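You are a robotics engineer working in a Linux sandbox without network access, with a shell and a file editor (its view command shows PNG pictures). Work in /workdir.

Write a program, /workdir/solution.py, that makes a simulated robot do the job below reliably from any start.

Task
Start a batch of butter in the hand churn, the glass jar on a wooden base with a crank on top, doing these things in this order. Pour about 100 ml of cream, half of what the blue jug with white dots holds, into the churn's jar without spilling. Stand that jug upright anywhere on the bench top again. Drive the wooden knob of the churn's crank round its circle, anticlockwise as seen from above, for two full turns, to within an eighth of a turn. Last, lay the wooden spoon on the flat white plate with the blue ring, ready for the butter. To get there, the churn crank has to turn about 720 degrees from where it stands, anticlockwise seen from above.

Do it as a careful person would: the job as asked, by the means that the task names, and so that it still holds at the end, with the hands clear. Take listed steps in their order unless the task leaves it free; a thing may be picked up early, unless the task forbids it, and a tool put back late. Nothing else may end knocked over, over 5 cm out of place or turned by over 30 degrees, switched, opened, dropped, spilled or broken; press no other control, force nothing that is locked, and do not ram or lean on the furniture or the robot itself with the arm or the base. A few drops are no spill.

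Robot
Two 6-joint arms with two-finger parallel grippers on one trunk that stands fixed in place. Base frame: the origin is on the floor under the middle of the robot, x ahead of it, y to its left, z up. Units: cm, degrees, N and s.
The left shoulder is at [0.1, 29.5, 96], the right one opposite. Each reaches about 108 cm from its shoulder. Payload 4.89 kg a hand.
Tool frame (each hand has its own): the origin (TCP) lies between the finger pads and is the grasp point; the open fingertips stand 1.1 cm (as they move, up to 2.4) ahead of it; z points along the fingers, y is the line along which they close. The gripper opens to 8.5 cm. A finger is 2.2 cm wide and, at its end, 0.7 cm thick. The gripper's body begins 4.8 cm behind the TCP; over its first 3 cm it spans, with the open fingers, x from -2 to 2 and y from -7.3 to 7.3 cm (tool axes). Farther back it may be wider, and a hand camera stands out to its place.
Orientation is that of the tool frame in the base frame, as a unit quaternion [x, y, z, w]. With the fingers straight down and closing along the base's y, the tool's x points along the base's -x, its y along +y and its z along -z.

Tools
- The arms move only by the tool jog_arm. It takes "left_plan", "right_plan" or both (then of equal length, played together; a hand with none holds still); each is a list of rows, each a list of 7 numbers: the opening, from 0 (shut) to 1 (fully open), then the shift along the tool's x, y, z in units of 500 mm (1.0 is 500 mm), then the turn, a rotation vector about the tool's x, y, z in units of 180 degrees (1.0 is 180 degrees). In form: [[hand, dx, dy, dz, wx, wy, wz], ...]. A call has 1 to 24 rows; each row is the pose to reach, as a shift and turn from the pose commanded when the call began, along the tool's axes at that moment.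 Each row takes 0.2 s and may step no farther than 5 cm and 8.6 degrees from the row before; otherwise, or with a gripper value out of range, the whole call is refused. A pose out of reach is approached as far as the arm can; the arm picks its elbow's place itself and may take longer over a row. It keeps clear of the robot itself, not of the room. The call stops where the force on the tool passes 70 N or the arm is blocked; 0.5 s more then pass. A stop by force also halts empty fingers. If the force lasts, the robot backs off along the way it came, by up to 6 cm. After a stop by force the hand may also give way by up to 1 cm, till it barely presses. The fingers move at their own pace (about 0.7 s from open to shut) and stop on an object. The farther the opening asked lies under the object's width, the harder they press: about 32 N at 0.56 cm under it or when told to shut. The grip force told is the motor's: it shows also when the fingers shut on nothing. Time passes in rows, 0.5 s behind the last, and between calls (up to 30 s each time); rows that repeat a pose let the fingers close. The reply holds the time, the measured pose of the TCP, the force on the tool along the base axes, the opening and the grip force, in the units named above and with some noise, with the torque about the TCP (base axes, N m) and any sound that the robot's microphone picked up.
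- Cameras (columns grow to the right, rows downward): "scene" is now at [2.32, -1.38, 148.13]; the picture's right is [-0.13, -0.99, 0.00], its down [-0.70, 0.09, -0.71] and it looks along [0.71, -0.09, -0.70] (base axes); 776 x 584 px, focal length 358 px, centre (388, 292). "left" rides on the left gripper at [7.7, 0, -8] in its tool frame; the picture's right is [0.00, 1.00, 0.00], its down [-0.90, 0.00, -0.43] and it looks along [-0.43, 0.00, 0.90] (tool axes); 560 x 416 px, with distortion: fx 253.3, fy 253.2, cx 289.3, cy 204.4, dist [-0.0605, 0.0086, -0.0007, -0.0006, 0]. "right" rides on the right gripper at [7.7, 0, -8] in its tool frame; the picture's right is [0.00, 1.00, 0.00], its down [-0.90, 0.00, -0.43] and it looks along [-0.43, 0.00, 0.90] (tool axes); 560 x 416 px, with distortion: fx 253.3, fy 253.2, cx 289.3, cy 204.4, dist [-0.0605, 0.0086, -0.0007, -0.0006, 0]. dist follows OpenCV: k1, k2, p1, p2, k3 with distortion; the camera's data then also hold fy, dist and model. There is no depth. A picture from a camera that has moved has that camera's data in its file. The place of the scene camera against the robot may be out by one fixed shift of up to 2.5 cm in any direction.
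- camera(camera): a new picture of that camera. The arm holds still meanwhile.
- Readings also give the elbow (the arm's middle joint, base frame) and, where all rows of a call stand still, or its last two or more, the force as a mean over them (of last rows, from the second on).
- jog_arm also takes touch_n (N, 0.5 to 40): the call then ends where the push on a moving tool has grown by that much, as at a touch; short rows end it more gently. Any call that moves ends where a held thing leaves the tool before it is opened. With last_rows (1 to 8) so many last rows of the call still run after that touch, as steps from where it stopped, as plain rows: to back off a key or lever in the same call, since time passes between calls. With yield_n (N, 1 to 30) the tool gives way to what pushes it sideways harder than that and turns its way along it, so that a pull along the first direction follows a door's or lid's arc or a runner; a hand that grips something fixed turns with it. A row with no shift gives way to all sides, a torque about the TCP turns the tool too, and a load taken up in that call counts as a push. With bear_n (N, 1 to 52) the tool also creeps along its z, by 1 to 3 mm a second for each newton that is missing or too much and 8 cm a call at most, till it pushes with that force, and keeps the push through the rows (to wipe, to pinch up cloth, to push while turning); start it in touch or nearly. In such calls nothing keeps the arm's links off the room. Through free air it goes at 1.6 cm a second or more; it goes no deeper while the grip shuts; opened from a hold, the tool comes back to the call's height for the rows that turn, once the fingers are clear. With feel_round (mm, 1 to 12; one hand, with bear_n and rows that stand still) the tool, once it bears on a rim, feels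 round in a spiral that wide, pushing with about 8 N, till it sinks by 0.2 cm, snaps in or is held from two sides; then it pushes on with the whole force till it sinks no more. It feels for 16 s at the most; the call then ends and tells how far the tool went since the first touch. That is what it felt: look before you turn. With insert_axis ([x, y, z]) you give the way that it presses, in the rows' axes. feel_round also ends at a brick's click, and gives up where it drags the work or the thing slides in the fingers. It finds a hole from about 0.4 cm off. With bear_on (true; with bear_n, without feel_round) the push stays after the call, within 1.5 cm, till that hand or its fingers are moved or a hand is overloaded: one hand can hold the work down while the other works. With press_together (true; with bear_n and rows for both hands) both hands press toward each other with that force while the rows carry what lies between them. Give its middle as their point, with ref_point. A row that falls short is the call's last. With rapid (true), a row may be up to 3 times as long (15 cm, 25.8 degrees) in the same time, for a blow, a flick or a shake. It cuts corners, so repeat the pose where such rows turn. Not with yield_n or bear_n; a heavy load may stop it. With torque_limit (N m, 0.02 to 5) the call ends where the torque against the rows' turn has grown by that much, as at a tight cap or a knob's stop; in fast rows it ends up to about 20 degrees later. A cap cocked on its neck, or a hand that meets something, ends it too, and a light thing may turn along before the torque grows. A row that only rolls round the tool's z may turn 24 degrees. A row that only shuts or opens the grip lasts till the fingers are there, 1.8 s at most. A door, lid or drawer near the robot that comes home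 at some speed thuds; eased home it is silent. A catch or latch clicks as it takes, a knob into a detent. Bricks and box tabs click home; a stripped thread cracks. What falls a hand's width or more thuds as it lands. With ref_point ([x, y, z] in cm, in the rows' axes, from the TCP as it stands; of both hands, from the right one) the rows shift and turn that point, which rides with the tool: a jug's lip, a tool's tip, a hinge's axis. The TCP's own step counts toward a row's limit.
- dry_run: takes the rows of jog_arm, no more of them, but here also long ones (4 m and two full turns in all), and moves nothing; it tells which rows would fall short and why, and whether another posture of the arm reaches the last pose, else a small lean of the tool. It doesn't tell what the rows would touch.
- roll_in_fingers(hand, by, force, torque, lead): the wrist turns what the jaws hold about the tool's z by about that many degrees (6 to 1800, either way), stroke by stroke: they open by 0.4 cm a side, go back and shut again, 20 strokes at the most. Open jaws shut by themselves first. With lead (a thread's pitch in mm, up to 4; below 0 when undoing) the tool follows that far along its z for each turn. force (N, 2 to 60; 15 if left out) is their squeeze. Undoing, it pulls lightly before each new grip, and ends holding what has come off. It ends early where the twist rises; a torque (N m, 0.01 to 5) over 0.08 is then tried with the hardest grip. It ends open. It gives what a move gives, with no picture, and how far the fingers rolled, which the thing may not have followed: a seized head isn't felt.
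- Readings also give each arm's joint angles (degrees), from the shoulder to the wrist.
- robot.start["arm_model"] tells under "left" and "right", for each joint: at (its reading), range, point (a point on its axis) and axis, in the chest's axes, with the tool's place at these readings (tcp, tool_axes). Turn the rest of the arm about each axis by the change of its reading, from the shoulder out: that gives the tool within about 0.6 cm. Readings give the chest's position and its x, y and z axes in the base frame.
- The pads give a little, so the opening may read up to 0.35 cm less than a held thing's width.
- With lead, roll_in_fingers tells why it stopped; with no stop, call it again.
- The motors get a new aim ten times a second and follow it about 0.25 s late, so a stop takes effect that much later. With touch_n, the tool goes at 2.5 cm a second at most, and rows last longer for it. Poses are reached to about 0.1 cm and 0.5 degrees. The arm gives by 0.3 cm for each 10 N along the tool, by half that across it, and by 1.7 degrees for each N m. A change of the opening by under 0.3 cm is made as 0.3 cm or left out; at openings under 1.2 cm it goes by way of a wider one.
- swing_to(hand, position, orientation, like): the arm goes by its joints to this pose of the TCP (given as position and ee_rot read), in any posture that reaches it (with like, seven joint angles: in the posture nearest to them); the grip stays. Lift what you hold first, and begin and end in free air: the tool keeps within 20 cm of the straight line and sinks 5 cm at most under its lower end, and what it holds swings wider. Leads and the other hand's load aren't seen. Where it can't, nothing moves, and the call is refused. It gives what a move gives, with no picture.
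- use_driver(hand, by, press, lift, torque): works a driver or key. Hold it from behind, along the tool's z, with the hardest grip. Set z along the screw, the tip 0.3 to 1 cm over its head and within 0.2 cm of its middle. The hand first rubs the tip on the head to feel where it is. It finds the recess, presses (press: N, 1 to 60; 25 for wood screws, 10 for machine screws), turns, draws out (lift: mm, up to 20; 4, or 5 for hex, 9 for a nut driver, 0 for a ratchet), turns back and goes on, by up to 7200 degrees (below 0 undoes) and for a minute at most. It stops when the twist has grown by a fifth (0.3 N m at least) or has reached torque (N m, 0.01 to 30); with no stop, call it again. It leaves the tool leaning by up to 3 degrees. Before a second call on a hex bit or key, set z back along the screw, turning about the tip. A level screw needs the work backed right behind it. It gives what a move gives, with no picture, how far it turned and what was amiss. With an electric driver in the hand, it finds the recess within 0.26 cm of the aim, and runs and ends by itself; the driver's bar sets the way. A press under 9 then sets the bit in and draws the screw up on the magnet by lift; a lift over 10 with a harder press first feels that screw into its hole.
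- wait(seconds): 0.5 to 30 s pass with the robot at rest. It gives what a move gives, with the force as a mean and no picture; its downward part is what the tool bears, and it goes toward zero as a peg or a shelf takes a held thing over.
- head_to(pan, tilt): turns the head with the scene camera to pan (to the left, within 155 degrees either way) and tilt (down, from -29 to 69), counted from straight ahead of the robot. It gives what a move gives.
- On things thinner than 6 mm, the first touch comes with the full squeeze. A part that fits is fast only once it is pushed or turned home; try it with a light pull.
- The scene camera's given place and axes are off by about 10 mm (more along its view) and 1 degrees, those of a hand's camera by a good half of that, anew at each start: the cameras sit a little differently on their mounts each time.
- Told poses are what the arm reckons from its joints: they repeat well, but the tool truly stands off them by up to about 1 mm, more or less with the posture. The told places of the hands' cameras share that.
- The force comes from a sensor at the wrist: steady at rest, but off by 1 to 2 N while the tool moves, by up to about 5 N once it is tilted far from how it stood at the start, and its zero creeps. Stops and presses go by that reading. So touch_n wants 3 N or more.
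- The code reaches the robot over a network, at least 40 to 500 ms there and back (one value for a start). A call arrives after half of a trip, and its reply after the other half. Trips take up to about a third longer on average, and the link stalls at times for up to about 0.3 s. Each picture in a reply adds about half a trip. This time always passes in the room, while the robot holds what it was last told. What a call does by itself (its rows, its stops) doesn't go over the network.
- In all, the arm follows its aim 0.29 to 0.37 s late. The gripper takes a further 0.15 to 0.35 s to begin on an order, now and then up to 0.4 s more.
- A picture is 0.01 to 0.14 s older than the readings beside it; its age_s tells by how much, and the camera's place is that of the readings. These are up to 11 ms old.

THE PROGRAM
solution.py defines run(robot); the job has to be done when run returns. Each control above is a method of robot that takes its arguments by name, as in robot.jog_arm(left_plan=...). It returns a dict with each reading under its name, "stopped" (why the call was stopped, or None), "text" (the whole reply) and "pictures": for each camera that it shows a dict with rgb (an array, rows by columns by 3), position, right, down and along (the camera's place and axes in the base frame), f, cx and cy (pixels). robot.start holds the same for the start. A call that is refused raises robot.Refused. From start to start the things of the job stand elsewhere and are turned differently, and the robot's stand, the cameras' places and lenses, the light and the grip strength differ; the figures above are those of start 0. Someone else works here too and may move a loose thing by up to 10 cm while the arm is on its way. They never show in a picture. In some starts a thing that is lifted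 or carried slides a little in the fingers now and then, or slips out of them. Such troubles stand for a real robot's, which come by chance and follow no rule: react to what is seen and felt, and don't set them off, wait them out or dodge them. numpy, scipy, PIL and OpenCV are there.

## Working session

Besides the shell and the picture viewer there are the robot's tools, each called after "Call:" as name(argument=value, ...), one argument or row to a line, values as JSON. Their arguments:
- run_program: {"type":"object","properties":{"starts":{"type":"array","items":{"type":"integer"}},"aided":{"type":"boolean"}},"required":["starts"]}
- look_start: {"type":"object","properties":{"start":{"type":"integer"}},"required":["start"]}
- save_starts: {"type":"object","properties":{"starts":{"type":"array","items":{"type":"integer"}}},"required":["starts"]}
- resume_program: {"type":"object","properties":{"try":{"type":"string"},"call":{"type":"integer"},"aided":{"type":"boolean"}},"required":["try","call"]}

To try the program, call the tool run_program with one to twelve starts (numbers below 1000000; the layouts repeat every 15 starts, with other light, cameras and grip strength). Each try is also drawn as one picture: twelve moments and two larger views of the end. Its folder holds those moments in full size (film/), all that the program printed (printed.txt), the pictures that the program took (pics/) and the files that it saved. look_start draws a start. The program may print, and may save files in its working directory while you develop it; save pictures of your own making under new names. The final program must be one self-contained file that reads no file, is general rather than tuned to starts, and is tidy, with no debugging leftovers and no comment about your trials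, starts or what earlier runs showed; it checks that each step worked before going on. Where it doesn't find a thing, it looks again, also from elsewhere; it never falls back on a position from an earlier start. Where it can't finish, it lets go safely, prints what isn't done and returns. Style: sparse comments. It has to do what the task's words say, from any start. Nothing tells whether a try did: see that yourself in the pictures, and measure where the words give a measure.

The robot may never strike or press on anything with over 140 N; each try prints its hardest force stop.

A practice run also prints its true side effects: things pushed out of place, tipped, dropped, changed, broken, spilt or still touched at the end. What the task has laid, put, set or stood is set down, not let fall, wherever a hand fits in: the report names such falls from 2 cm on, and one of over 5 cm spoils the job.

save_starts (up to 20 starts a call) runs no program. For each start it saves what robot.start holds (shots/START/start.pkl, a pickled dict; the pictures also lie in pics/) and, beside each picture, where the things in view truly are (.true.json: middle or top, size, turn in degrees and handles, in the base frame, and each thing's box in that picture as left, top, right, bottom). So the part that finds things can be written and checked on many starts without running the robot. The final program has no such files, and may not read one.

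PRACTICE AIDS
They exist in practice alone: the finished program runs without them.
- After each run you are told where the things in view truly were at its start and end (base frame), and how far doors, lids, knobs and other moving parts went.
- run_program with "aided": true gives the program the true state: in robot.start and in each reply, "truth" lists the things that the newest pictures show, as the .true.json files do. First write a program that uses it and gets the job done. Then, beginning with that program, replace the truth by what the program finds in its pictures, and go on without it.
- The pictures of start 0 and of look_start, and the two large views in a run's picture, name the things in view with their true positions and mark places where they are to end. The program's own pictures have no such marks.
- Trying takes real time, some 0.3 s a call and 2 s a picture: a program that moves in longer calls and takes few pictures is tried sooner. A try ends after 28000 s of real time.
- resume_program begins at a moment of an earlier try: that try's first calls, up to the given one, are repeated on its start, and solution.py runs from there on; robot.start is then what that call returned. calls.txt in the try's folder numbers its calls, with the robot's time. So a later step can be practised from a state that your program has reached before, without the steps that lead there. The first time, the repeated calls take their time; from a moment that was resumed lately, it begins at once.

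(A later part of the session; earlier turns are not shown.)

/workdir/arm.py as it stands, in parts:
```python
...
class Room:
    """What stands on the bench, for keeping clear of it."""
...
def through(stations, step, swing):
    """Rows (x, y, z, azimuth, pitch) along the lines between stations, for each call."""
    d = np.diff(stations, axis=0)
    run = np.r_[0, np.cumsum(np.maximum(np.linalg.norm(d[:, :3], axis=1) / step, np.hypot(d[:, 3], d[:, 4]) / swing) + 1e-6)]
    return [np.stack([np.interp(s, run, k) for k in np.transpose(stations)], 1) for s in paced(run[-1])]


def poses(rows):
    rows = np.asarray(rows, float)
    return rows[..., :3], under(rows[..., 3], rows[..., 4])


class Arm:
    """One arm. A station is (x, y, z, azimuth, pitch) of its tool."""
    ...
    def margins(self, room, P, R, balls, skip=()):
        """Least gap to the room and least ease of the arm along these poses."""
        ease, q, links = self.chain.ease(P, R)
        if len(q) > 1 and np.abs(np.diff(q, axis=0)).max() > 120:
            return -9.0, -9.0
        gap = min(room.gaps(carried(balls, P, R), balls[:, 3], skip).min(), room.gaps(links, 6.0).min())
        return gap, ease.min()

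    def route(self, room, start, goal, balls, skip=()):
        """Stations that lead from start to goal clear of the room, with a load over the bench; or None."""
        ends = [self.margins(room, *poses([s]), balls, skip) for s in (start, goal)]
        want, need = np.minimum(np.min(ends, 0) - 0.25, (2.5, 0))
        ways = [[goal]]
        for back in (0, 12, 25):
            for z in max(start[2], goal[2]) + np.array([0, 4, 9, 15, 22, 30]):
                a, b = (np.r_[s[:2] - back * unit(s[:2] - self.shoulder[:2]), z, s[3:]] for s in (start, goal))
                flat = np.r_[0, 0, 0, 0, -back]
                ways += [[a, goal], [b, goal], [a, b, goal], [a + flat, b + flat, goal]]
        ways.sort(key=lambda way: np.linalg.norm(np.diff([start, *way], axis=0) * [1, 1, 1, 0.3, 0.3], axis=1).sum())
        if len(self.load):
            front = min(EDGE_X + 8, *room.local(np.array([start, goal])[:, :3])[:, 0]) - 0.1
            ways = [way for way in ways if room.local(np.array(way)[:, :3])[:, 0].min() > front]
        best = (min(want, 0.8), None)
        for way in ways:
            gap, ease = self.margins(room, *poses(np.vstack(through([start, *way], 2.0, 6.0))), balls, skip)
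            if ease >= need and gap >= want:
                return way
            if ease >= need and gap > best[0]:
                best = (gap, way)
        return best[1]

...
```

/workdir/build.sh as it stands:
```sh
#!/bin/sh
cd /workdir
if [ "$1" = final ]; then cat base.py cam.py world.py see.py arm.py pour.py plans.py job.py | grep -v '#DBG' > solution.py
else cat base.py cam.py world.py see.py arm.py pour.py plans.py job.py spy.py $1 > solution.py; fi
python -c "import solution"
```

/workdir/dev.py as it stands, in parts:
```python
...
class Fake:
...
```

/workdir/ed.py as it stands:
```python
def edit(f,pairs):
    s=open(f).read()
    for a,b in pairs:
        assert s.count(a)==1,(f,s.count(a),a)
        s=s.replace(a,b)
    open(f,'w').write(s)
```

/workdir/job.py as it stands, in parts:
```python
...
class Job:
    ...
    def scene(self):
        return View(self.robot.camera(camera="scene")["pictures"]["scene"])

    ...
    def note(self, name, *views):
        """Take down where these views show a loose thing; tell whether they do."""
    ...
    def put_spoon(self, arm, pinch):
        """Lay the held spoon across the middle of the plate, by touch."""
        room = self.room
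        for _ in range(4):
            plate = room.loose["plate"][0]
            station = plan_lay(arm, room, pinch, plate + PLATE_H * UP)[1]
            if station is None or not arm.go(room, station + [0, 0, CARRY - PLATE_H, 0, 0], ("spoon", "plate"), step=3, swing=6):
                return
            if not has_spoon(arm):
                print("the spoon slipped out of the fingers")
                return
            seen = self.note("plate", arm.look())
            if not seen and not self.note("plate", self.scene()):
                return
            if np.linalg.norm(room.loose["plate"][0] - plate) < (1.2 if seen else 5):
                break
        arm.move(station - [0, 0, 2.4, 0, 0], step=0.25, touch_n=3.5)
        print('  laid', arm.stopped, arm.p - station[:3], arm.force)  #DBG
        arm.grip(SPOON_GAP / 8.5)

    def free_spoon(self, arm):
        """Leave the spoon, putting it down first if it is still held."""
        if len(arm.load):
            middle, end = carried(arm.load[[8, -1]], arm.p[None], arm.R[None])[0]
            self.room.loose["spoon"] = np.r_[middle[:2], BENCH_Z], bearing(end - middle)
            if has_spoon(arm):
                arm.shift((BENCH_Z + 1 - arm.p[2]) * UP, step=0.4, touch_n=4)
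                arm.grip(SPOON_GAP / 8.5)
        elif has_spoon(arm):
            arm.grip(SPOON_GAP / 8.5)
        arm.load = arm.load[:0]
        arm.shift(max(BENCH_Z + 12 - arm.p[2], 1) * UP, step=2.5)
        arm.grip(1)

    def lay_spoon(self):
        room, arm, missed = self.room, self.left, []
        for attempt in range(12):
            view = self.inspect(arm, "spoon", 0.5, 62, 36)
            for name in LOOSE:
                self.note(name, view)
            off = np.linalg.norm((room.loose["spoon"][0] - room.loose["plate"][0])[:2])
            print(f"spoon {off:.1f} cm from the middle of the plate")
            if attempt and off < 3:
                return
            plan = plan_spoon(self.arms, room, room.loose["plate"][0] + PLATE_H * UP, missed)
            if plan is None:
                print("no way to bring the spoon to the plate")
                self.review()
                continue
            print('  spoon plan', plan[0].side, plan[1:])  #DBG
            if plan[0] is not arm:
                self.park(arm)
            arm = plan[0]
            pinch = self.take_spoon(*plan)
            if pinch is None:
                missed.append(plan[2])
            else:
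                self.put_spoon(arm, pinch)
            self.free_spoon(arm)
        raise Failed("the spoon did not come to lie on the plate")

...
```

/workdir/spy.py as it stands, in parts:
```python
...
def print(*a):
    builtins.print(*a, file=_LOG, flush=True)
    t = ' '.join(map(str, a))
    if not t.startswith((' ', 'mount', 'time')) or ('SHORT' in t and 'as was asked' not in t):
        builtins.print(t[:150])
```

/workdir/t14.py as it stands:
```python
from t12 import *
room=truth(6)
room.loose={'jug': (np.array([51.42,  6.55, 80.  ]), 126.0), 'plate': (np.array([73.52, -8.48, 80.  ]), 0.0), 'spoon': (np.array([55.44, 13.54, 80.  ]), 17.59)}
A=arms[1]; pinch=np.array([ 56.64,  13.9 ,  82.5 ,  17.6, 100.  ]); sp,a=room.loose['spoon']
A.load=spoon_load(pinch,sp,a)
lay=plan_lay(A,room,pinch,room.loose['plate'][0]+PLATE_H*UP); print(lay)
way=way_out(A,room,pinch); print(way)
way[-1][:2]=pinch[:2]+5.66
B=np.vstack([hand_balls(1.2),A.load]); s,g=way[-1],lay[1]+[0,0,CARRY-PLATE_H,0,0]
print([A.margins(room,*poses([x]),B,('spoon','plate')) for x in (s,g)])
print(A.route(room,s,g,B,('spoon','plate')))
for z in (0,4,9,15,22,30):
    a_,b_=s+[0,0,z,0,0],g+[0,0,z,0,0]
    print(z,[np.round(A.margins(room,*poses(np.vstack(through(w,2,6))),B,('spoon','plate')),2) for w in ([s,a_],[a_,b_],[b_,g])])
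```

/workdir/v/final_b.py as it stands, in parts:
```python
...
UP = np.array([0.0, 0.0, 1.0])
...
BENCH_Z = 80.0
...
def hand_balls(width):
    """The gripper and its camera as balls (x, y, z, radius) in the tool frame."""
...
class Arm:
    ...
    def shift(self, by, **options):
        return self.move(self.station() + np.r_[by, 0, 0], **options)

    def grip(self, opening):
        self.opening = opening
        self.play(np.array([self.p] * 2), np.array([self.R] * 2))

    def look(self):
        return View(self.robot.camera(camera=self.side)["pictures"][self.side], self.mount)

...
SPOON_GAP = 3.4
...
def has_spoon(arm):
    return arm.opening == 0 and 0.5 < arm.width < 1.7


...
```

```bash
cd /workdir && python - <<'E'
from ed import edit
edit('arm.py',[
("""                ways += [[a, goal], [b, goal], [a, b, goal], [a + flat, b + flat, goal]]
""","""                ways += [[a, goal], [b, goal], [a, b, goal], [a + flat, b + flat, goal]]
                ways += [[np.r_[start[:2], z, start[3:]], (a + b) / 2, goal]] * bool(back)
"""),
])
E
./build.sh; cat > t16.py <<'E'
from dev import *
import pickle,time
F=Fake(0); arms={'left':Arm(F,'left'),'right':Arm(F,'right')}
for f in (101,102):
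    for foot,loose,side,load,s,g in pickle.load(open(f'/tmp/c{f}.pkl','rb')):
        room=Room(foot,0.); room.crank=-90.; room.loose=loose; A=arms[side]; A.load=load
        B=np.vstack([hand_balls(1.2),A.load]); t=time.time()
        w=A.route(room,s,g,B,('spoon','plate'))
        print(None if w is None else np.round(w).tolist(), round(time.time()-t,2), [np.round(A.margins(room,*poses([x]),B,('spoon','plate')),1) for x in (s,g)])
        if w is None:
            for z in (4,9,15,22):
                a_,b_=s+[0,0,z,0,0],g+[0,0,z,0,0]
                print('   ',z,[np.round(A.margins(room,*poses(np.vstack(through(w,2,6))),B,('spoon','plate')),1) for w in ([s,a_],[a_,b_],[b_,g])])
E
python t16.py; python t14.py | sed -n 6p
```

```text
None 0.05 [array([ 0.6, 16.8]), array([4.3, 3.2])]
    4 [array([ 0.6, 16.9]), array([-3.7,  2.3]), array([4.3, 2.4])]
    9 [array([ 0.7, 16.9]), array([-3.2,  0.9]), array([4.3, 1.1])]
    15 [array([ 0.3, 16.9]), array([ 1.4, -1.1]), array([ 4.3, -0.8])]
    22 [array([ 0.3, 16.5]), array([ 4.1, -3.9]), array([ 4.3, -3.6])]
None 0.06 [array([ 1.1, 15.8]), array([4.4, 3.6])]
    4 [array([ 0.8, 15.8]), array([-0.4,  3.6]), array([4.4, 3.6])]
    9 [array([ 0.8, 15.8]), array([4.6, 2.9]), array([4.4, 3.1])]
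    15 [array([ 0.8, 15.8]), array([6.5, 1.2]), array([4.4, 1.4])]
    22 [array([ 0.8, 14.4]), array([11. , -1.3]), array([ 4.4, -1. ])]
[[67.0, 29.0, 117.0, 5.0, 80.0], [58.0, 13.0, 117.0, 5.0, 80.0], [71.0, -14.0, 87.0, 5.0, 80.0]] 0.06 [array([ 2.4, 13.6]), array([4.4, 8.2])]
None 0.06 [array([-0.5, 11. ]), array([ 4.4, 14.5])]
    4 [array([-1.1, 11.1]), array([-0.6, 11.7]), array([ 4.4, 14.3])]
    9 [array([-1.5, 11.1]), array([ 4.4, 12.7]), array([ 4.4, 12.9])]
    15 [array([-1.5, 11.1]), array([ 6. , 10.6]), array([ 4.4, 10.8])]
    22 [array([-1.5, 11.1]), array([7.9, 7.5]), array([4.4, 7.8])]
None 0.06 [array([0.5, 8.9]), array([4.4, 6.6])]
    4 [array([0.3, 7.8]), array([-1.7,  5.6]), array([4.4, 5.8])]
    9 [array([0.2, 6.3]), array([-1.7,  4.2]), array([4.4, 4.4])]
    15 [array([0.1, 4.1]), array([2.8, 2. ]), array([4.4, 2.3])]
    22 [array([0.1, 1. ]), array([ 5.9, -1. ]), array([ 4.4, -0.7])]
[array([ 62.3 ,  19.56,  96.1 ,  17.6 , 100.  ]), array([ 59.08,  -1.36,  96.1 ,  17.6 , 100.  ]), array([ 74.72,  -8.12,  87.1 ,  17.6 , 100.  ])]
```

```bash
cd /workdir && python - <<'E'
from ed import edit
edit('arm.py',[
("""                ways += [[a, goal], [b, goal], [a, b, goal], [a + flat, b + flat, goal]]
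                ways += [[np.r_[start[:2], z, start[3:]], (a + b) / 2, goal]] * bool(back)
""","""                ways += [[a, goal], [b, goal], [a, b, goal], [a + flat, b + flat, goal]]
                if back:
                    ways.append([np.r_[start[:2], z, start[3:]], (a + b) / 2, goal])
"""),
])
edit('job.py',[
('''        """Lay the held spoon across the middle of the plate, by touch."""
''','''        """Lay the held spoon across the middle of the plate, by touch; tell whether it got there."""
'''),
("""step=3, swing=6):
                return
            if not has_spoon(arm):
                print("the spoon slipped out of the fingers")
                return
            seen = self.note("plate", arm.look())
            if not seen and not self.note("plate", self.scene()):
                return
""","""step=3, swing=6):
                return False
            seen = self.note("plate", arm.look())
            if not has_spoon(arm) or not (seen or self.note("plate", self.scene())):
                return False
"""),
("""        arm.grip(SPOON_GAP / 8.5)

    def free_spoon""","""        arm.grip(SPOON_GAP / 8.5)
        return True

    def free_spoon"""),
("""                arm.shift((BENCH_Z + 1 - arm.p[2]) * UP, step=0.4, touch_n=4)
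                arm.grip(SPOON_GAP / 8.5)
""","""                arm.shift((BENCH_Z + 1 - arm.p[2]) * UP, step=0.4, touch_n=4)
                arm.grip(SPOON_GAP / 8.5)
            elif arm.opening == 0:
                print("the spoon slipped out of the fingers")
"""),
("""            if pinch is None:
                missed.append(plan[2])
            else:
                self.put_spoon(arm, pinch)
""","""            if pinch is None or not self.put_spoon(arm, pinch):
                missed.append(plan[2])
"""),
])
E
./build.sh final && diff v/final_b.py solution.py; grep -n "DBG\|open(\|TRUTH\|truth" solution.py; python -m pyflakes solution.py 2>&1 | head; cp solution.py v/final_c.py
```

```text
714a715,716
>                 if back:
>                     ways.append([np.r_[start[:2], z, start[3:]], (a + b) / 2, goal])
946a949,953
> def under_spoon(at):
>     """What a hand at the spoon need not keep clear of."""
>     return ("spoon", "bench", "plate") if at[2] > BENCH_Z else ("spoon", "bench")
> 
> 
958a966,980
> def way_out(arm, room, pinch):
>     """Stations that lift the pinched spoon, drawing it aside first where something hangs over it."""
>     at = room.loose["spoon"][0]
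>     balls, skip = np.vstack([hand_balls(SPOON_GAP), arm.load]), under_spoon(at)
>     low, high = (pinch + [0, 0, z, 0, 0] for z in (0.6, BENCH_Z + CARRY - at[2]))
>     options = []
>     for aside in np.vstack([np.zeros(3)] + [far * heading(np.arange(0, 360, 45)) for far in (4, 8)]):
>         way = np.array([low, low, high]) + np.outer([0, 1, 1], np.r_[aside, 0, 0])
>         gap, ease = arm.margins(room, *poses(np.vstack(through(way, 1, 6))), balls, skip)
>         above = arm.margins(room, *poses(way[2] + np.outer([0, 3, 6], [0, 0, 1, 0, 0])), balls, skip)[0]
>         if not aside.any() or (ease > 0 and room.local(at + aside)[0] > EDGE_X + 3):
>             options.append((3 * min(gap, 1) + min(above, 1.5) - 0.05 * np.linalg.norm(aside), way))
>     return max(options, key=lambda o: o[0])[1]
> 
> 
990c1012
<                     gap, ease = arm.margins(room, *way, hand_balls(SPOON_GAP), ("spoon", "bench") + int(at[2] > BENCH_Z) * ("plate",))
---
>                     gap, ease = arm.margins(room, *way, hand_balls(SPOON_GAP), under_spoon(at))
1398a1421
>             print("the spoon was not reached where it had been seen")
1405c1428
<             if arm.shift((BENCH_Z + CARRY - at[2]) * UP, step=1) and has_spoon(arm):
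---
>             if arm.move(*way_out(arm, self.room, pinch), step=1) and has_spoon(arm):
1406a1430
>         print("the spoon did not come up with the fingers")
1410c1434
<         """Lay the held spoon across the middle of the plate, by touch."""
---
>         """Lay the held spoon across the middle of the plate, by touch; tell whether it got there."""
1416c1440
<                 return
---
>                 return False
1418,1419c1442,1443
<             if not seen and not self.note("plate", self.scene()):
<                 return
---
>             if not has_spoon(arm) or not (seen or self.note("plate", self.scene())):
>                 return False
1423a1448
>         return True
1432a1458,1459
>             elif arm.opening == 0:
>                 print("the spoon slipped out of the fingers")
1458c1485
<             if pinch is None:
---
>             if pinch is None or not self.put_spoon(arm, pinch):
1460,1461d1486
<             else:
<                 self.put_spoon(arm, pinch)
python3.13: No module named pyflakes
```

Call:
run_program(
  starts=[86,87,88,89,90,91,92,93,94,95,96,97],
)

```text
start 86: the program ran to its end; ended at 230 s after 89 calls; force stops 0; side effects: none; picture: runs/024_start86/film.png
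truly, at the start (base frame, cm): coffee bean jug middle [54.6, 37.3, 84.5], turned 70.0 degrees; churn jar middle [88.0, 15.0, 89.3], turned -90.0 degrees; dairy bench top [79.0, -27.0, 80.0], turned -90.0 degrees; churn crank middle [88.0, 11.9, 98.8], turned to 0.0 degrees (shut 0.0, open 360.0); butter spoon middle [71.5, 21.9, 80.4], turned 79.0 degrees; plate middle [62.9, -15.8, 81.2], turned 126.0 degrees
truly, at the end (base frame, cm): coffee bean jug middle [54.7, 37.3, 84.5], turned 69.0 degrees; churn jar middle [88.0, 15.0, 89.3], turned -90.0 degrees; dairy bench top [79.0, -27.0, 80.0], turned -90.0 degrees; churn crank middle [87.9, 11.9, 98.8], turned to 718.6 degrees (shut 0.0, open 360.0); butter spoon middle [62.6, -16.3, 82.8], turned 79.0 degrees; plate middle [62.9, -15.8, 81.2], turned 126.0 degrees; separator cock middle [75.3, 64.6, 112.2], turned to 0.0 degrees (shut 0.0, open 90.0); incubator knob middle [76.7, -57.0, 107.5], turned to 0.0 degrees (shut 0.0, open 200.0)
truly, parts that move: churn crank turns from 0 (shut) to 360 (open) degrees: 0 at the start, 0 to 718.6 on the way, 718.6 at the end; incubator knob turns from 0 (shut) to 200 (open) degrees: 0 at the start, 0 to 0 on the way, 0 at the end; separator crank turns from 0 (shut) to 360 (open) degrees: 0 at the start, 0 to 0 on the way, 0 at the end; separator cock turns from 0 (shut) to 90 (open) degrees: 0 at the start, 0 to 0 on the way, 0 at the end; first dairy drawer slides from 0 (shut) to 374 (open) mm: -0 at the start, -0 to -0 on the way, -0 at the end; second dairy drawer slides from 0 (shut) to 374 (open) mm: -0 at the start, -0 to -0 on the way, -0 at the end; cheese press lever turns from 0 (shut) to 108 (open) degrees: -0 at the start, -0 to -0 on the way,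 -0 at the end
99 ml of 199 ml poured
crank turned by 719 degrees
spoon 38.2 cm from the middle of the plate
spoon 7.2 cm from the middle of the plate
spoon 0.8 cm from the middle of the plate

start 87: the program ran to its end; ended at 181 s after 71 calls; force stops 0; side effects: none; picture: runs/024_start87/film.png
truly, at the start (base frame, cm): coffee bean jug middle [64.1, 4.4, 84.5], turned -169.0 degrees; churn jar middle [83.0, 10.0, 89.3], turned -90.0 degrees; dairy bench top [74.0, -32.0, 80.0], turned -90.0 degrees; churn crank middle [83.0, 6.9, 98.8], turned to 0.0 degrees (shut 0.0, open 360.0); butter spoon middle [70.5, 27.8, 80.4], turned 93.0 degrees; plate middle [68.7, -26.7, 81.2], turned 72.0 degrees
truly, at the end (base frame, cm): coffee bean jug middle [64.1, 4.4, 84.5], turned -168.0 degrees; churn jar middle [83.0, 10.0, 89.3], turned -90.0 degrees; dairy bench top [74.0, -32.0, 80.0], turned -90.0 degrees; churn crank middle [83.0, 6.9, 98.8], turned to 720.1 degrees (shut 0.0, open 360.0); butter spoon middle [67.5, -26.7, 82.8], turned 108.0 degrees; plate middle [68.7, -26.7, 81.2], turned 72.0 degrees; separator cock middle [70.3, 59.6, 112.2], turned to 0.0 degrees (shut 0.0, open 90.0); incubator knob middle [71.7, -62.0, 107.5], turned to 0.0 degrees (shut 0.0, open 200.0)
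truly, parts that move: churn crank turns from 0 (shut) to 360 (open) degrees: 0 at the start, 0 to 720.1 on the way, 720.1 at the end; incubator knob turns from 0 (shut) to 200 (open) degrees: 0 at the start, 0 to 0 on the way, 0 at the end; separator crank turns from 0 (shut) to 360 (open) degrees: 0 at the start, 0 to 0 on the way, 0 at the end; separator cock turns from 0 (shut) to 90 (open) degrees: 0 at the start, 0 to 0 on the way, 0 at the end; second dairy drawer slides from 0 (shut) to 374 (open) mm: -0 at the start, -0 to -0 on the way, -0 at the end; cheese press lever turns from 0 (shut) to 108 (open) degrees: -0 at the start, -0 to -0 on the way, -0 at the end; first dairy drawer slides from 0 (shut) to 374 (open) mm: -0 at the start, -0 to -0 on the way, -0 at the end; third dairy drawer slides from 0 (shut) to 374 (open) mm: 0 at the start, 0 to 0 on the way, 0 at the end
98 ml of 196 ml poured
crank turned by 720 degrees
spoon 54.3 cm from the middle of the plate
spoon 1.0 cm from the middle of the plate

start 88: the program ran to its end; ended at 179 s after 70 calls; force stops 0; side effects: none; picture: runs/024_start88/film.png
truly, at the start (base frame, cm): coffee bean jug middle [78.0, 25.9, 84.5], turned 10.0 degrees; churn jar middle [93.0, 10.0, 89.3], turned -90.0 degrees; dairy bench top [84.0, -32.0, 80.0], turned -90.0 degrees; churn crank middle [93.0, 6.9, 98.8], turned to 0.0 degrees (shut 0.0, open 360.0); butter spoon middle [63.0, 12.3, 80.4], turned 0.0 degrees; plate middle [70.0, -14.0, 81.2], turned -102.0 degrees
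truly, at the end (base frame, cm): coffee bean jug middle [78.1, 25.9, 84.5], turned 11.0 degrees; churn jar middle [93.0, 10.0, 89.3], turned -90.0 degrees; dairy bench top [84.0, -32.0, 80.0], turned -90.0 degrees; churn crank middle [92.8, 6.9, 98.8], turned to 716.9 degrees (shut 0.0, open 360.0); butter spoon middle [70.0, -13.5, 82.8], turned 0.0 degrees; plate middle [70.0, -14.0, 81.2], turned -102.0 degrees
truly, parts that move: churn crank turns from 0 (shut) to 360 (open) degrees: 0 at the start, 0 to 716.9 on the way, 716.9 at the end; separator crank turns from 0 (shut) to 360 (open) degrees: 0 at the start, 0 to 0 on the way, 0 at the end; separator cock turns from 0 (shut) to 90 (open) degrees: 0 at the start, 0 to 0 on the way, 0 at the end; first dairy drawer slides from 0 (shut) to 374 (open) mm: -0 at the start, -0 to -0 on the way, -0 at the end; second dairy drawer slides from 0 (shut) to 374 (open) mm: -0 at the start, -0 to -0 on the way, -0 at the end; cheese press lever turns from 0 (shut) to 108 (open) degrees: -0 at the start, -0 to -0 on the way, -0 at the end
93 ml of 200 ml poured
crank turned by 717 degrees
spoon 26.9 cm from the middle of the plate
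spoon 0.4 cm from the middle of the plate

start 89: the program ran to its end; ended at 190 s after 71 calls; force stops 0; side effects: none; picture: runs/024_start89/film.png
truly, at the start (base frame, cm): coffee bean jug middle [69.1, 28.4, 84.5], turned -157.0 degrees; churn jar middle [88.0, 5.0, 89.3], turned -90.0 degrees; dairy bench top [79.0, -37.0, 80.0], turned -90.0 degrees; churn crank middle [88.0, 1.9, 98.8], turned to 0.0 degrees (shut 0.0, open 360.0); butter spoon middle [65.0, 9.8, 80.4], turned -6.0 degrees; plate middle [75.4, -24.4, 81.2], turned -84.0 degrees
truly, at the end (base frame, cm): coffee bean jug middle [69.2, 28.4, 84.5], turned -157.0 degrees; churn jar middle [88.0, 5.0, 89.3], turned -90.0 degrees; dairy bench top [79.0, -37.0, 80.0], turned -90.0 degrees; churn crank middle [87.8, 1.9, 98.8], turned to 716.7 degrees (shut 0.0, open 360.0); butter spoon middle [75.5, -23.8, 82.8], turned 69.0 degrees; plate middle [75.4, -24.4, 81.2], turned -84.0 degrees; separator cock middle [75.3, 54.6, 112.2], turned to 0.0 degrees (shut 0.0, open 90.0)
truly, parts that move: churn crank turns from 0 (shut) to 360 (open) degrees: 0 at the start, 0 to 716.7 on the way, 716.7 at the end; separator crank turns from 0 (shut) to 360 (open) degrees: 0 at the start, 0 to 0 on the way, 0 at the end; separator cock turns from 0 (shut) to 90 (open) degrees: 0 at the start, 0 to 0 on the way, 0 at the end; first dairy drawer slides from 0 (shut) to 374 (open) mm: -0 at the start, -0 to -0 on the way, -0 at the end; second dairy drawer slides from 0 (shut) to 374 (open) mm: -0 at the start, -0 to -0 on the way, -0 at the end; cheese press lever turns from 0 (shut) to 108 (open) degrees: -0 at the start, -0 to -0 on the way, -0 at the end
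95 ml of 200 ml poured
crank turned by 717 degrees
spoon 35.5 cm from the middle of the plate
spoon 0.6 cm from the middle of the plate

start 90: the program ran to its end; ended at 198 s after 71 calls; force stops 0; side effects: none; picture: runs/024_start90/film.png
truly, at the start (base frame, cm): coffee bean jug middle [78.8, 29.0, 84.5], turned 155.0 degrees; churn jar middle [93.0, 10.0, 89.3], turned -90.0 degrees; dairy bench top [84.0, -32.0, 80.0], turned -90.0 degrees; churn crank middle [93.0, 6.9, 98.8], turned to 0.0 degrees (shut 0.0, open 360.0); butter spoon middle [63.1, 8.0, 80.4], turned 169.0 degrees; plate middle [75.3, -22.1, 81.2], turned -110.0 degrees
truly, at the end (base frame, cm): coffee bean jug middle [78.8, 29.0, 84.5], turned 155.0 degrees; churn jar middle [93.0, 10.0, 89.3], turned -90.0 degrees; dairy bench top [84.0, -32.0, 80.0], turned -90.0 degrees; churn crank middle [92.8, 6.9, 98.8], turned to 716.5 degrees (shut 0.0, open 360.0); butter spoon middle [75.1, -21.7, 82.8], turned -161.0 degrees; plate middle [75.3, -22.1, 81.2], turned -109.0 degrees
truly, parts that move: churn crank turns from 0 (shut) to 360 (open) degrees: 0 at the start, 0 to 716.5 on the way, 716.5 at the end; separator crank turns from 0 (shut) to 360 (open) degrees: 0 at the start, 0 to 0 on the way, 0 at the end; separator cock turns from 0 (shut) to 90 (open) degrees: 0 at the start, 0 to 0 on the way, 0 at the end; first dairy drawer slides from 0 (shut) to 374 (open) mm: -0 at the start, -0 to -0 on the way, -0 at the end; second dairy drawer slides from 0 (shut) to 374 (open) mm: -0 at the start, -0 to -0 on the way, -0 at the end; cheese press lever turns from 0 (shut) to 108 (open) degrees: -0 at the start, -0 to -0 on the way, -0 at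 the end; third dairy drawer slides from 0 (shut) to 374 (open) mm: 0 at the start, 0 to 0 on the way, 0 at the end; incubator knob turns from 0 (shut) to 200 (open) degrees: 0 at the start, 0 to 0 on the way, 0 at the end
96 ml of 200 ml poured
crank turned by 716 degrees
spoon 32.0 cm from the middle of the plate
spoon 0.5 cm from the middle of the plate

start 91: the program ran to its end; ended at 260 s after 113 calls; force stops 0; side effects: none; picture: runs/024_start91/film.png
truly, at the start (base frame, cm): coffee bean jug middle [68.3, 32.5, 84.5], turned 71.0 degrees; churn jar middle [83.0, 10.0, 89.3], turned -90.0 degrees; dairy bench top [74.0, -32.0, 80.0], turned -90.0 degrees; churn crank middle [83.0, 6.9, 98.8], turned to 0.0 degrees (shut 0.0, open 360.0); butter spoon middle [58.2, 9.5, 80.4], turned 136.0 degrees; plate middle [71.6, -16.5, 81.2], turned -174.0 degrees
truly, at the end (base frame, cm): coffee bean jug middle [68.3, 32.6, 84.5], turned 71.0 degrees; churn jar middle [83.0, 10.0, 89.3], turned -90.0 degrees; dairy bench top [74.0, -32.0, 80.0], turned -90.0 degrees; churn crank middle [82.9, 6.9, 98.8], turned to 718.1 degrees (shut 0.0, open 360.0); butter spoon middle [67.9, -10.7, 83.0], turned 179.0 degrees; plate middle [71.6, -16.5, 81.2], turned -174.0 degrees; separator cock middle [70.3, 59.6, 112.2], turned to 0.0 degrees (shut 0.0, open 90.0); incubator knob middle [71.7, -62.0, 107.5], turned to 0.0 degrees (shut 0.0, open 200.0)
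truly, parts that move: churn crank turns from 0 (shut) to 360 (open) degrees: 0 at the start, 0 to 718.1 on the way, 718.1 at the end; incubator knob turns from 0 (shut) to 200 (open) degrees: 0 at the start, 0 to 0 on the way, 0 at the end; separator crank turns from 0 (shut) to 360 (open) degrees: 0 at the start, 0 to 0 on the way, 0 at the end; separator cock turns from 0 (shut) to 90 (open) degrees: 0 at the start, 0 to 0 on the way, 0 at the end; first dairy drawer slides from 0 (shut) to 374 (open) mm: -0 at the start, -0 to -0 on the way, -0 at the end; second dairy drawer slides from 0 (shut) to 374 (open) mm: -0 at the start, -0 to -0 on the way, -0 at the end; cheese press lever turns from 0 (shut) to 108 (open) degrees: -0 at the start, -0 to -0 on the way, -0 at the end
96 ml of 205 ml poured
crank turned by 718 degrees
spoon 29.1 cm from the middle of the plate
the spoon slipped out of the fingers
Stopped: no close view of the spoon was to be had. Not done: laying the spoon on the plate.

start 92: the program ran to its end; ended at 256 s after 91 calls; force stops 0; side effects: none; picture: runs/024_start92/film.png
truly, at the start (base frame, cm): coffee bean jug middle [57.9, 25.7, 84.5], turned 86.0 degrees; churn jar middle [93.0, 10.0, 89.3], turned -90.0 degrees; dairy bench top [84.0, -32.0, 80.0], turned -90.0 degrees; churn crank middle [93.0, 6.9, 98.8], turned to 0.0 degrees (shut 0.0, open 360.0); butter spoon middle [61.9, 8.3, 80.4], turned 39.0 degrees; plate middle [79.0, -24.8, 81.2], turned 154.0 degrees
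truly, at the end (base frame, cm): coffee bean jug middle [57.9, 25.7, 84.5], turned 87.0 degrees; churn jar middle [93.0, 10.0, 89.3], turned -90.0 degrees; dairy bench top [84.0, -32.0, 80.0], turned -90.0 degrees; churn crank middle [92.9, 6.9, 98.8], turned to 717.6 degrees (shut 0.0, open 360.0); butter spoon middle [78.7, -24.6, 82.8], turned 107.0 degrees; plate middle [79.0, -24.8, 81.2], turned 155.0 degrees
truly, parts that move: churn crank turns from 0 (shut) to 360 (open) degrees: 0 at the start, 0 to 717.6 on the way, 717.6 at the end; separator crank turns from 0 (shut) to 360 (open) degrees: 0 at the start, 0 to 0 on the way, 0 at the end; separator cock turns from 0 (shut) to 90 (open) degrees: 0 at the start, 0 to 0 on the way, 0 at the end; second dairy drawer slides from 0 (shut) to 374 (open) mm: -0 at the start, -0 to -0 on the way, -0 at the end; first dairy drawer slides from 0 (shut) to 374 (open) mm: -0 at the start, -0 to -0 on the way, -0 at the end; cheese press lever turns from 0 (shut) to 108 (open) degrees: -0 at the start, -0 to -0 on the way, -0 at the end; third dairy drawer slides from 0 (shut) to 374 (open) mm: 0 at the start, 0 to 0 on the way, 0 at the end; incubator knob turns from 0 (shut) to 200 (open) degrees: 0 at the start, 0 to 0 on the way, 0 at the end
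94 ml of 199 ml poured
crank turned by 717 degrees
spoon 37.3 cm from the middle of the plate
the spoon slipped out of the fingers
spoon 23.1 cm from the middle of the plate
spoon 0.3 cm from the middle of the plate

start 93: the program ran to its end; ended at 270 s after 104 calls; force stops 0; side effects: none; picture: runs/024_start93/film.png
truly, at the start (base frame, cm): coffee bean jug middle [81.3, 33.0, 84.5], turned -141.0 degrees; churn jar middle [88.0, 15.0, 89.3], turned -90.0 degrees; dairy bench top [79.0, -27.0, 80.0], turned -90.0 degrees; churn crank middle [88.0, 11.9, 98.8], turned to 0.0 degrees (shut 0.0, open 360.0); butter spoon middle [60.5, 13.4, 80.4], turned 171.0 degrees; plate middle [65.0, -24.8, 81.2], turned -122.0 degrees
truly, at the end (base frame, cm): coffee bean jug middle [81.4, 33.1, 84.5], turned -142.0 degrees; churn jar middle [88.0, 15.0, 89.3], turned -90.0 degrees; dairy bench top [79.0, -27.0, 80.0], turned -90.0 degrees; churn crank middle [87.9, 11.9, 98.8], turned to 718.3 degrees (shut 0.0, open 360.0); butter spoon middle [64.7, -24.7, 82.8], turned 156.0 degrees; plate middle [65.0, -24.8, 81.2], turned -122.0 degrees; separator cock middle [75.3, 64.6, 112.2], turned to 0.0 degrees (shut 0.0, open 90.0); incubator knob middle [76.7, -57.0, 107.5], turned to 0.0 degrees (shut 0.0, open 200.0)
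truly, parts that move: churn crank turns from 0 (shut) to 360 (open) degrees: 0 at the start, 0 to 718.3 on the way, 718.3 at the end; incubator knob turns from 0 (shut) to 200 (open) degrees: 0 at the start, 0 to 0 on the way, 0 at the end; separator crank turns from 0 (shut) to 360 (open) degrees: 0 at the start, 0 to 0 on the way, 0 at the end; separator cock turns from 0 (shut) to 90 (open) degrees: 0 at the start, 0 to 0 on the way, 0 at the end; first dairy drawer slides from 0 (shut) to 374 (open) mm: -0 at the start, -0 to -0 on the way, -0 at the end; second dairy drawer slides from 0 (shut) to 374 (open) mm: -0 at the start, -0 to -0 on the way, -0 at the end; cheese press lever turns from 0 (shut) to 108 (open) degrees: -0 at the start, -0 to -0 on the way, -0 at the end; third dairy drawer slides from 0 (shut) to 374 (open) mm: 0 at the start, 0 to 0 on the way, 0 at the end
83 ml of 200 ml poured
99 ml of 200 ml poured
crank turned by 718 degrees
spoon 38.4 cm from the middle of the plate
spoon 0.1 cm from the middle of the plate

start 94: the program ran to its end; ended at 192 s after 75 calls; force stops 0; side effects: none; picture: runs/024_start94/film.png
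truly, at the start (base frame, cm): coffee bean jug middle [53.6, 42.5, 84.5], turned 85.0 degrees; churn jar middle [88.0, 15.0, 89.3], turned -90.0 degrees; dairy bench top [79.0, -27.0, 80.0], turned -90.0 degrees; churn crank middle [88.0, 11.9, 98.8], turned to 0.0 degrees (shut 0.0, open 360.0); butter spoon middle [69.7, 36.5, 80.4], turned -123.0 degrees; plate middle [80.8, -7.6, 81.2], turned 64.0 degrees
truly, at the end (base frame, cm): coffee bean jug middle [53.3, 42.6, 84.5], turned 93.0 degrees; churn jar middle [88.0, 15.0, 89.3], turned -90.0 degrees; dairy bench top [79.0, -27.0, 80.0], turned -90.0 degrees; churn crank middle [87.9, 11.9, 98.8], turned to 718.3 degrees (shut 0.0, open 360.0); butter spoon middle [80.8, -7.3, 82.8], turned 177.0 degrees; plate middle [80.8, -7.6, 81.2], turned 64.0 degrees; separator cock middle [75.3, 64.6, 112.2], turned to 0.0 degrees (shut 0.0, open 90.0); incubator knob middle [76.7, -57.0, 107.5], turned to 0.0 degrees (shut 0.0, open 200.0)
truly, parts that move: churn crank turns from 0 (shut) to 360 (open) degrees: 0 at the start, -0.1 to 718.3 on the way, 718.3 at the end; incubator knob turns from 0 (shut) to 200 (open) degrees: 0 at the start, 0 to 0 on the way, 0 at the end; separator crank turns from 0 (shut) to 360 (open) degrees: 0 at the start, 0 to 0 on the way, 0 at the end; separator cock turns from 0 (shut) to 90 (open) degrees: 0 at the start, 0 to 0 on the way, 0 at the end; first dairy drawer slides from 0 (shut) to 374 (open) mm: -0 at the start, -0 to -0 on the way, -0 at the end; second dairy drawer slides from 0 (shut) to 374 (open) mm: -0 at the start, -0 to -0 on the way, -0 at the end; cheese press lever turns from 0 (shut) to 108 (open) degrees: -0 at the start, -0 to -0 on the way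, -0 at the end
100 ml of 204 ml poured
crank turned by 717 degrees
spoon 45.4 cm from the middle of the plate
spoon 0.4 cm from the middle of the plate

start 95: the program ran to its end; ended at 243 s after 97 calls; force stops 0; side effects: none; picture: runs/024_start95/film.png
truly, at the start (base frame, cm): coffee bean jug middle [86.2, 24.9, 84.5], turned 36.0 degrees; churn jar middle [93.0, 5.0, 89.3], turned -90.0 degrees; dairy bench top [84.0, -37.0, 80.0], turned -90.0 degrees; churn crank middle [93.0, 1.9, 98.8], turned to 0.0 degrees (shut 0.0, open 360.0); butter spoon middle [59.3, 33.8, 80.4], turned 106.0 degrees; plate middle [69.2, -33.9, 81.2], turned -119.0 degrees; separator cock middle [80.3, 54.6, 112.2], turned to 0.0 degrees (shut 0.0, open 90.0)
truly, at the end (base frame, cm): coffee bean jug middle [86.8, 24.6, 84.5], turned 33.0 degrees; churn jar middle [93.0, 5.0, 89.3], turned -90.0 degrees; dairy bench top [84.0, -37.0, 80.0], turned -90.0 degrees; churn crank middle [92.9, 1.9, 98.8], turned to 718.7 degrees (shut 0.0, open 360.0); butter spoon middle [68.7, -33.7, 82.8], turned 106.0 degrees; plate middle [69.2, -33.9, 81.2], turned -119.0 degrees
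truly, parts that move: churn crank turns from 0 (shut) to 360 (open) degrees: 0 at the start, 0 to 718.7 on the way, 718.7 at the end; separator cock turns from 0 (shut) to 90 (open) degrees: 0 at the start, 0 to 0 on the way, 0 at the end; separator crank turns from 0 (shut) to 360 (open) degrees: 0 at the start, 0 to 0 on the way, 0 at the end; first dairy drawer slides from 0 (shut) to 374 (open) mm: -0 at the start, -0 to -0 on the way, -0 at the end; second dairy drawer slides from 0 (shut) to 374 (open) mm: -0 at the start, -0 to -0 on the way, -0 at the end; cheese press lever turns from 0 (shut) to 108 (open) degrees: -0 at the start, -0 to -0 on the way, -0 at the end; third dairy drawer slides from 0 (shut) to 374 (open) mm: 0 at the start, 0 to 0 on the way, 0 at the end; incubator knob turns from 0 (shut) to 200 (open) degrees: 0 at the start, 0 to 0 on the way, 0 at the end
104 ml of 198 ml poured
crank turned by 719 degrees
spoon 68.2 cm from the middle of the plate
spoon 0.3 cm from the middle of the plate

start 96: the program ran to its end; ended at 286 s after 107 calls; force stops 0; side effects: none; picture: runs/024_start96/film.png
truly, at the start (base frame, cm): coffee bean jug middle [57.3, 32.0, 84.5], turned 28.0 degrees; churn jar middle [83.0, 15.0, 89.3], turned -90.0 degrees; dairy bench top [74.0, -27.0, 80.0], turned -90.0 degrees; churn crank middle [83.0, 11.9, 98.8], turned to 0.0 degrees (shut 0.0, open 360.0); butter spoon middle [55.5, 13.6, 80.4], turned 18.0 degrees; plate middle [73.6, -8.6, 81.2], turned 179.0 degrees
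truly, at the end (base frame, cm): coffee bean jug middle [57.9, 32.3, 84.5], turned 28.0 degrees; churn jar middle [83.0, 15.0, 89.3], turned -90.0 degrees; dairy bench top [74.0, -27.0, 80.0], turned -90.0 degrees; churn crank middle [82.9, 11.9, 98.8], turned to 718.0 degrees (shut 0.0, open 360.0); butter spoon middle [73.3, -8.3, 82.8], turned 18.0 degrees; plate middle [73.6, -8.6, 81.2], turned 179.0 degrees; separator cock middle [70.3, 64.6, 112.2], turned to 0.0 degrees (shut 0.0, open 90.0); incubator knob middle [71.7, -57.0, 107.5], turned to 0.0 degrees (shut 0.0, open 200.0)
truly, parts that move: churn crank turns from 0 (shut) to 360 (open) degrees: 0 at the start, 0 to 718 on the way, 718 at the end; incubator knob turns from 0 (shut) to 200 (open) degrees: 0 at the start, 0 to 0 on the way, 0 at the end; separator crank turns from 0 (shut) to 360 (open) degrees: 0 at the start, 0 to 0 on the way, 0 at the end; separator cock turns from 0 (shut) to 90 (open) degrees: 0 at the start, 0 to 0 on the way, 0 at the end; first dairy drawer slides from 0 (shut) to 374 (open) mm: -0 at the start, -0 to -0 on the way, -0 at the end; second dairy drawer slides from 0 (shut) to 374 (open) mm: -0 at the start, -0 to -0 on the way, -0 at the end; cheese press lever turns from 0 (shut) to 108 (open) degrees: -0 at the start, -0 to -0 on the way, -0 at the end
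92 ml of 198 ml poured
crank turned by 718 degrees
spoon 28.3 cm from the middle of the plate
spoon 0.2 cm from the middle of the plate

start 97: the program ran to its end; ended at 193 s after 73 calls; force stops 0; side effects: none; picture: runs/024_start97/film.png
truly, at the start (base frame, cm): coffee bean jug middle [75.6, 33.6, 84.5], turned -67.0 degrees; churn jar middle [93.0, 10.0, 89.3], turned -90.0 degrees; dairy bench top [84.0, -32.0, 80.0], turned -90.0 degrees; churn crank middle [93.0, 6.9, 98.8], turned to 0.0 degrees (shut 0.0, open 360.0); butter spoon middle [63.7, 8.4, 80.4], turned -2.0 degrees; plate middle [88.7, -12.0, 81.2], turned 79.0 degrees
truly, at the end (base frame, cm): coffee bean jug middle [75.7, 33.7, 84.5], turned -67.0 degrees; churn jar middle [93.0, 10.0, 89.3], turned -90.0 degrees; dairy bench top [84.0, -32.0, 80.0], turned -90.0 degrees; churn crank middle [92.8, 6.9, 98.8], turned to 716.4 degrees (shut 0.0, open 360.0); butter spoon middle [88.5, -11.3, 82.8], turned -2.0 degrees; plate middle [88.7, -12.0, 81.2], turned 79.0 degrees
truly, parts that move: churn crank turns from 0 (shut) to 360 (open) degrees: 0 at the start, 0 to 716.4 on the way, 716.4 at the end; separator crank turns from 0 (shut) to 360 (open) degrees: 0 at the start, 0 to 0 on the way, 0 at the end; separator cock turns from 0 (shut) to 90 (open) degrees: 0 at the start, 0 to 0 on the way, 0 at the end; first dairy drawer slides from 0 (shut) to 374 (open) mm: -0 at the start, -0 to -0 on the way, -0 at the end; second dairy drawer slides from 0 (shut) to 374 (open) mm: -0 at the start, -0 to -0 on the way, -0 at the end; cheese press lever turns from 0 (shut) to 108 (open) degrees: -0 at the start, -0 to -0 on the way, -0 at the end
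104 ml of 199 ml poured
crank turned by 716 degrees
spoon 31.7 cm from the middle of the plate
spoon 0.7 cm from the middle of the plate
```

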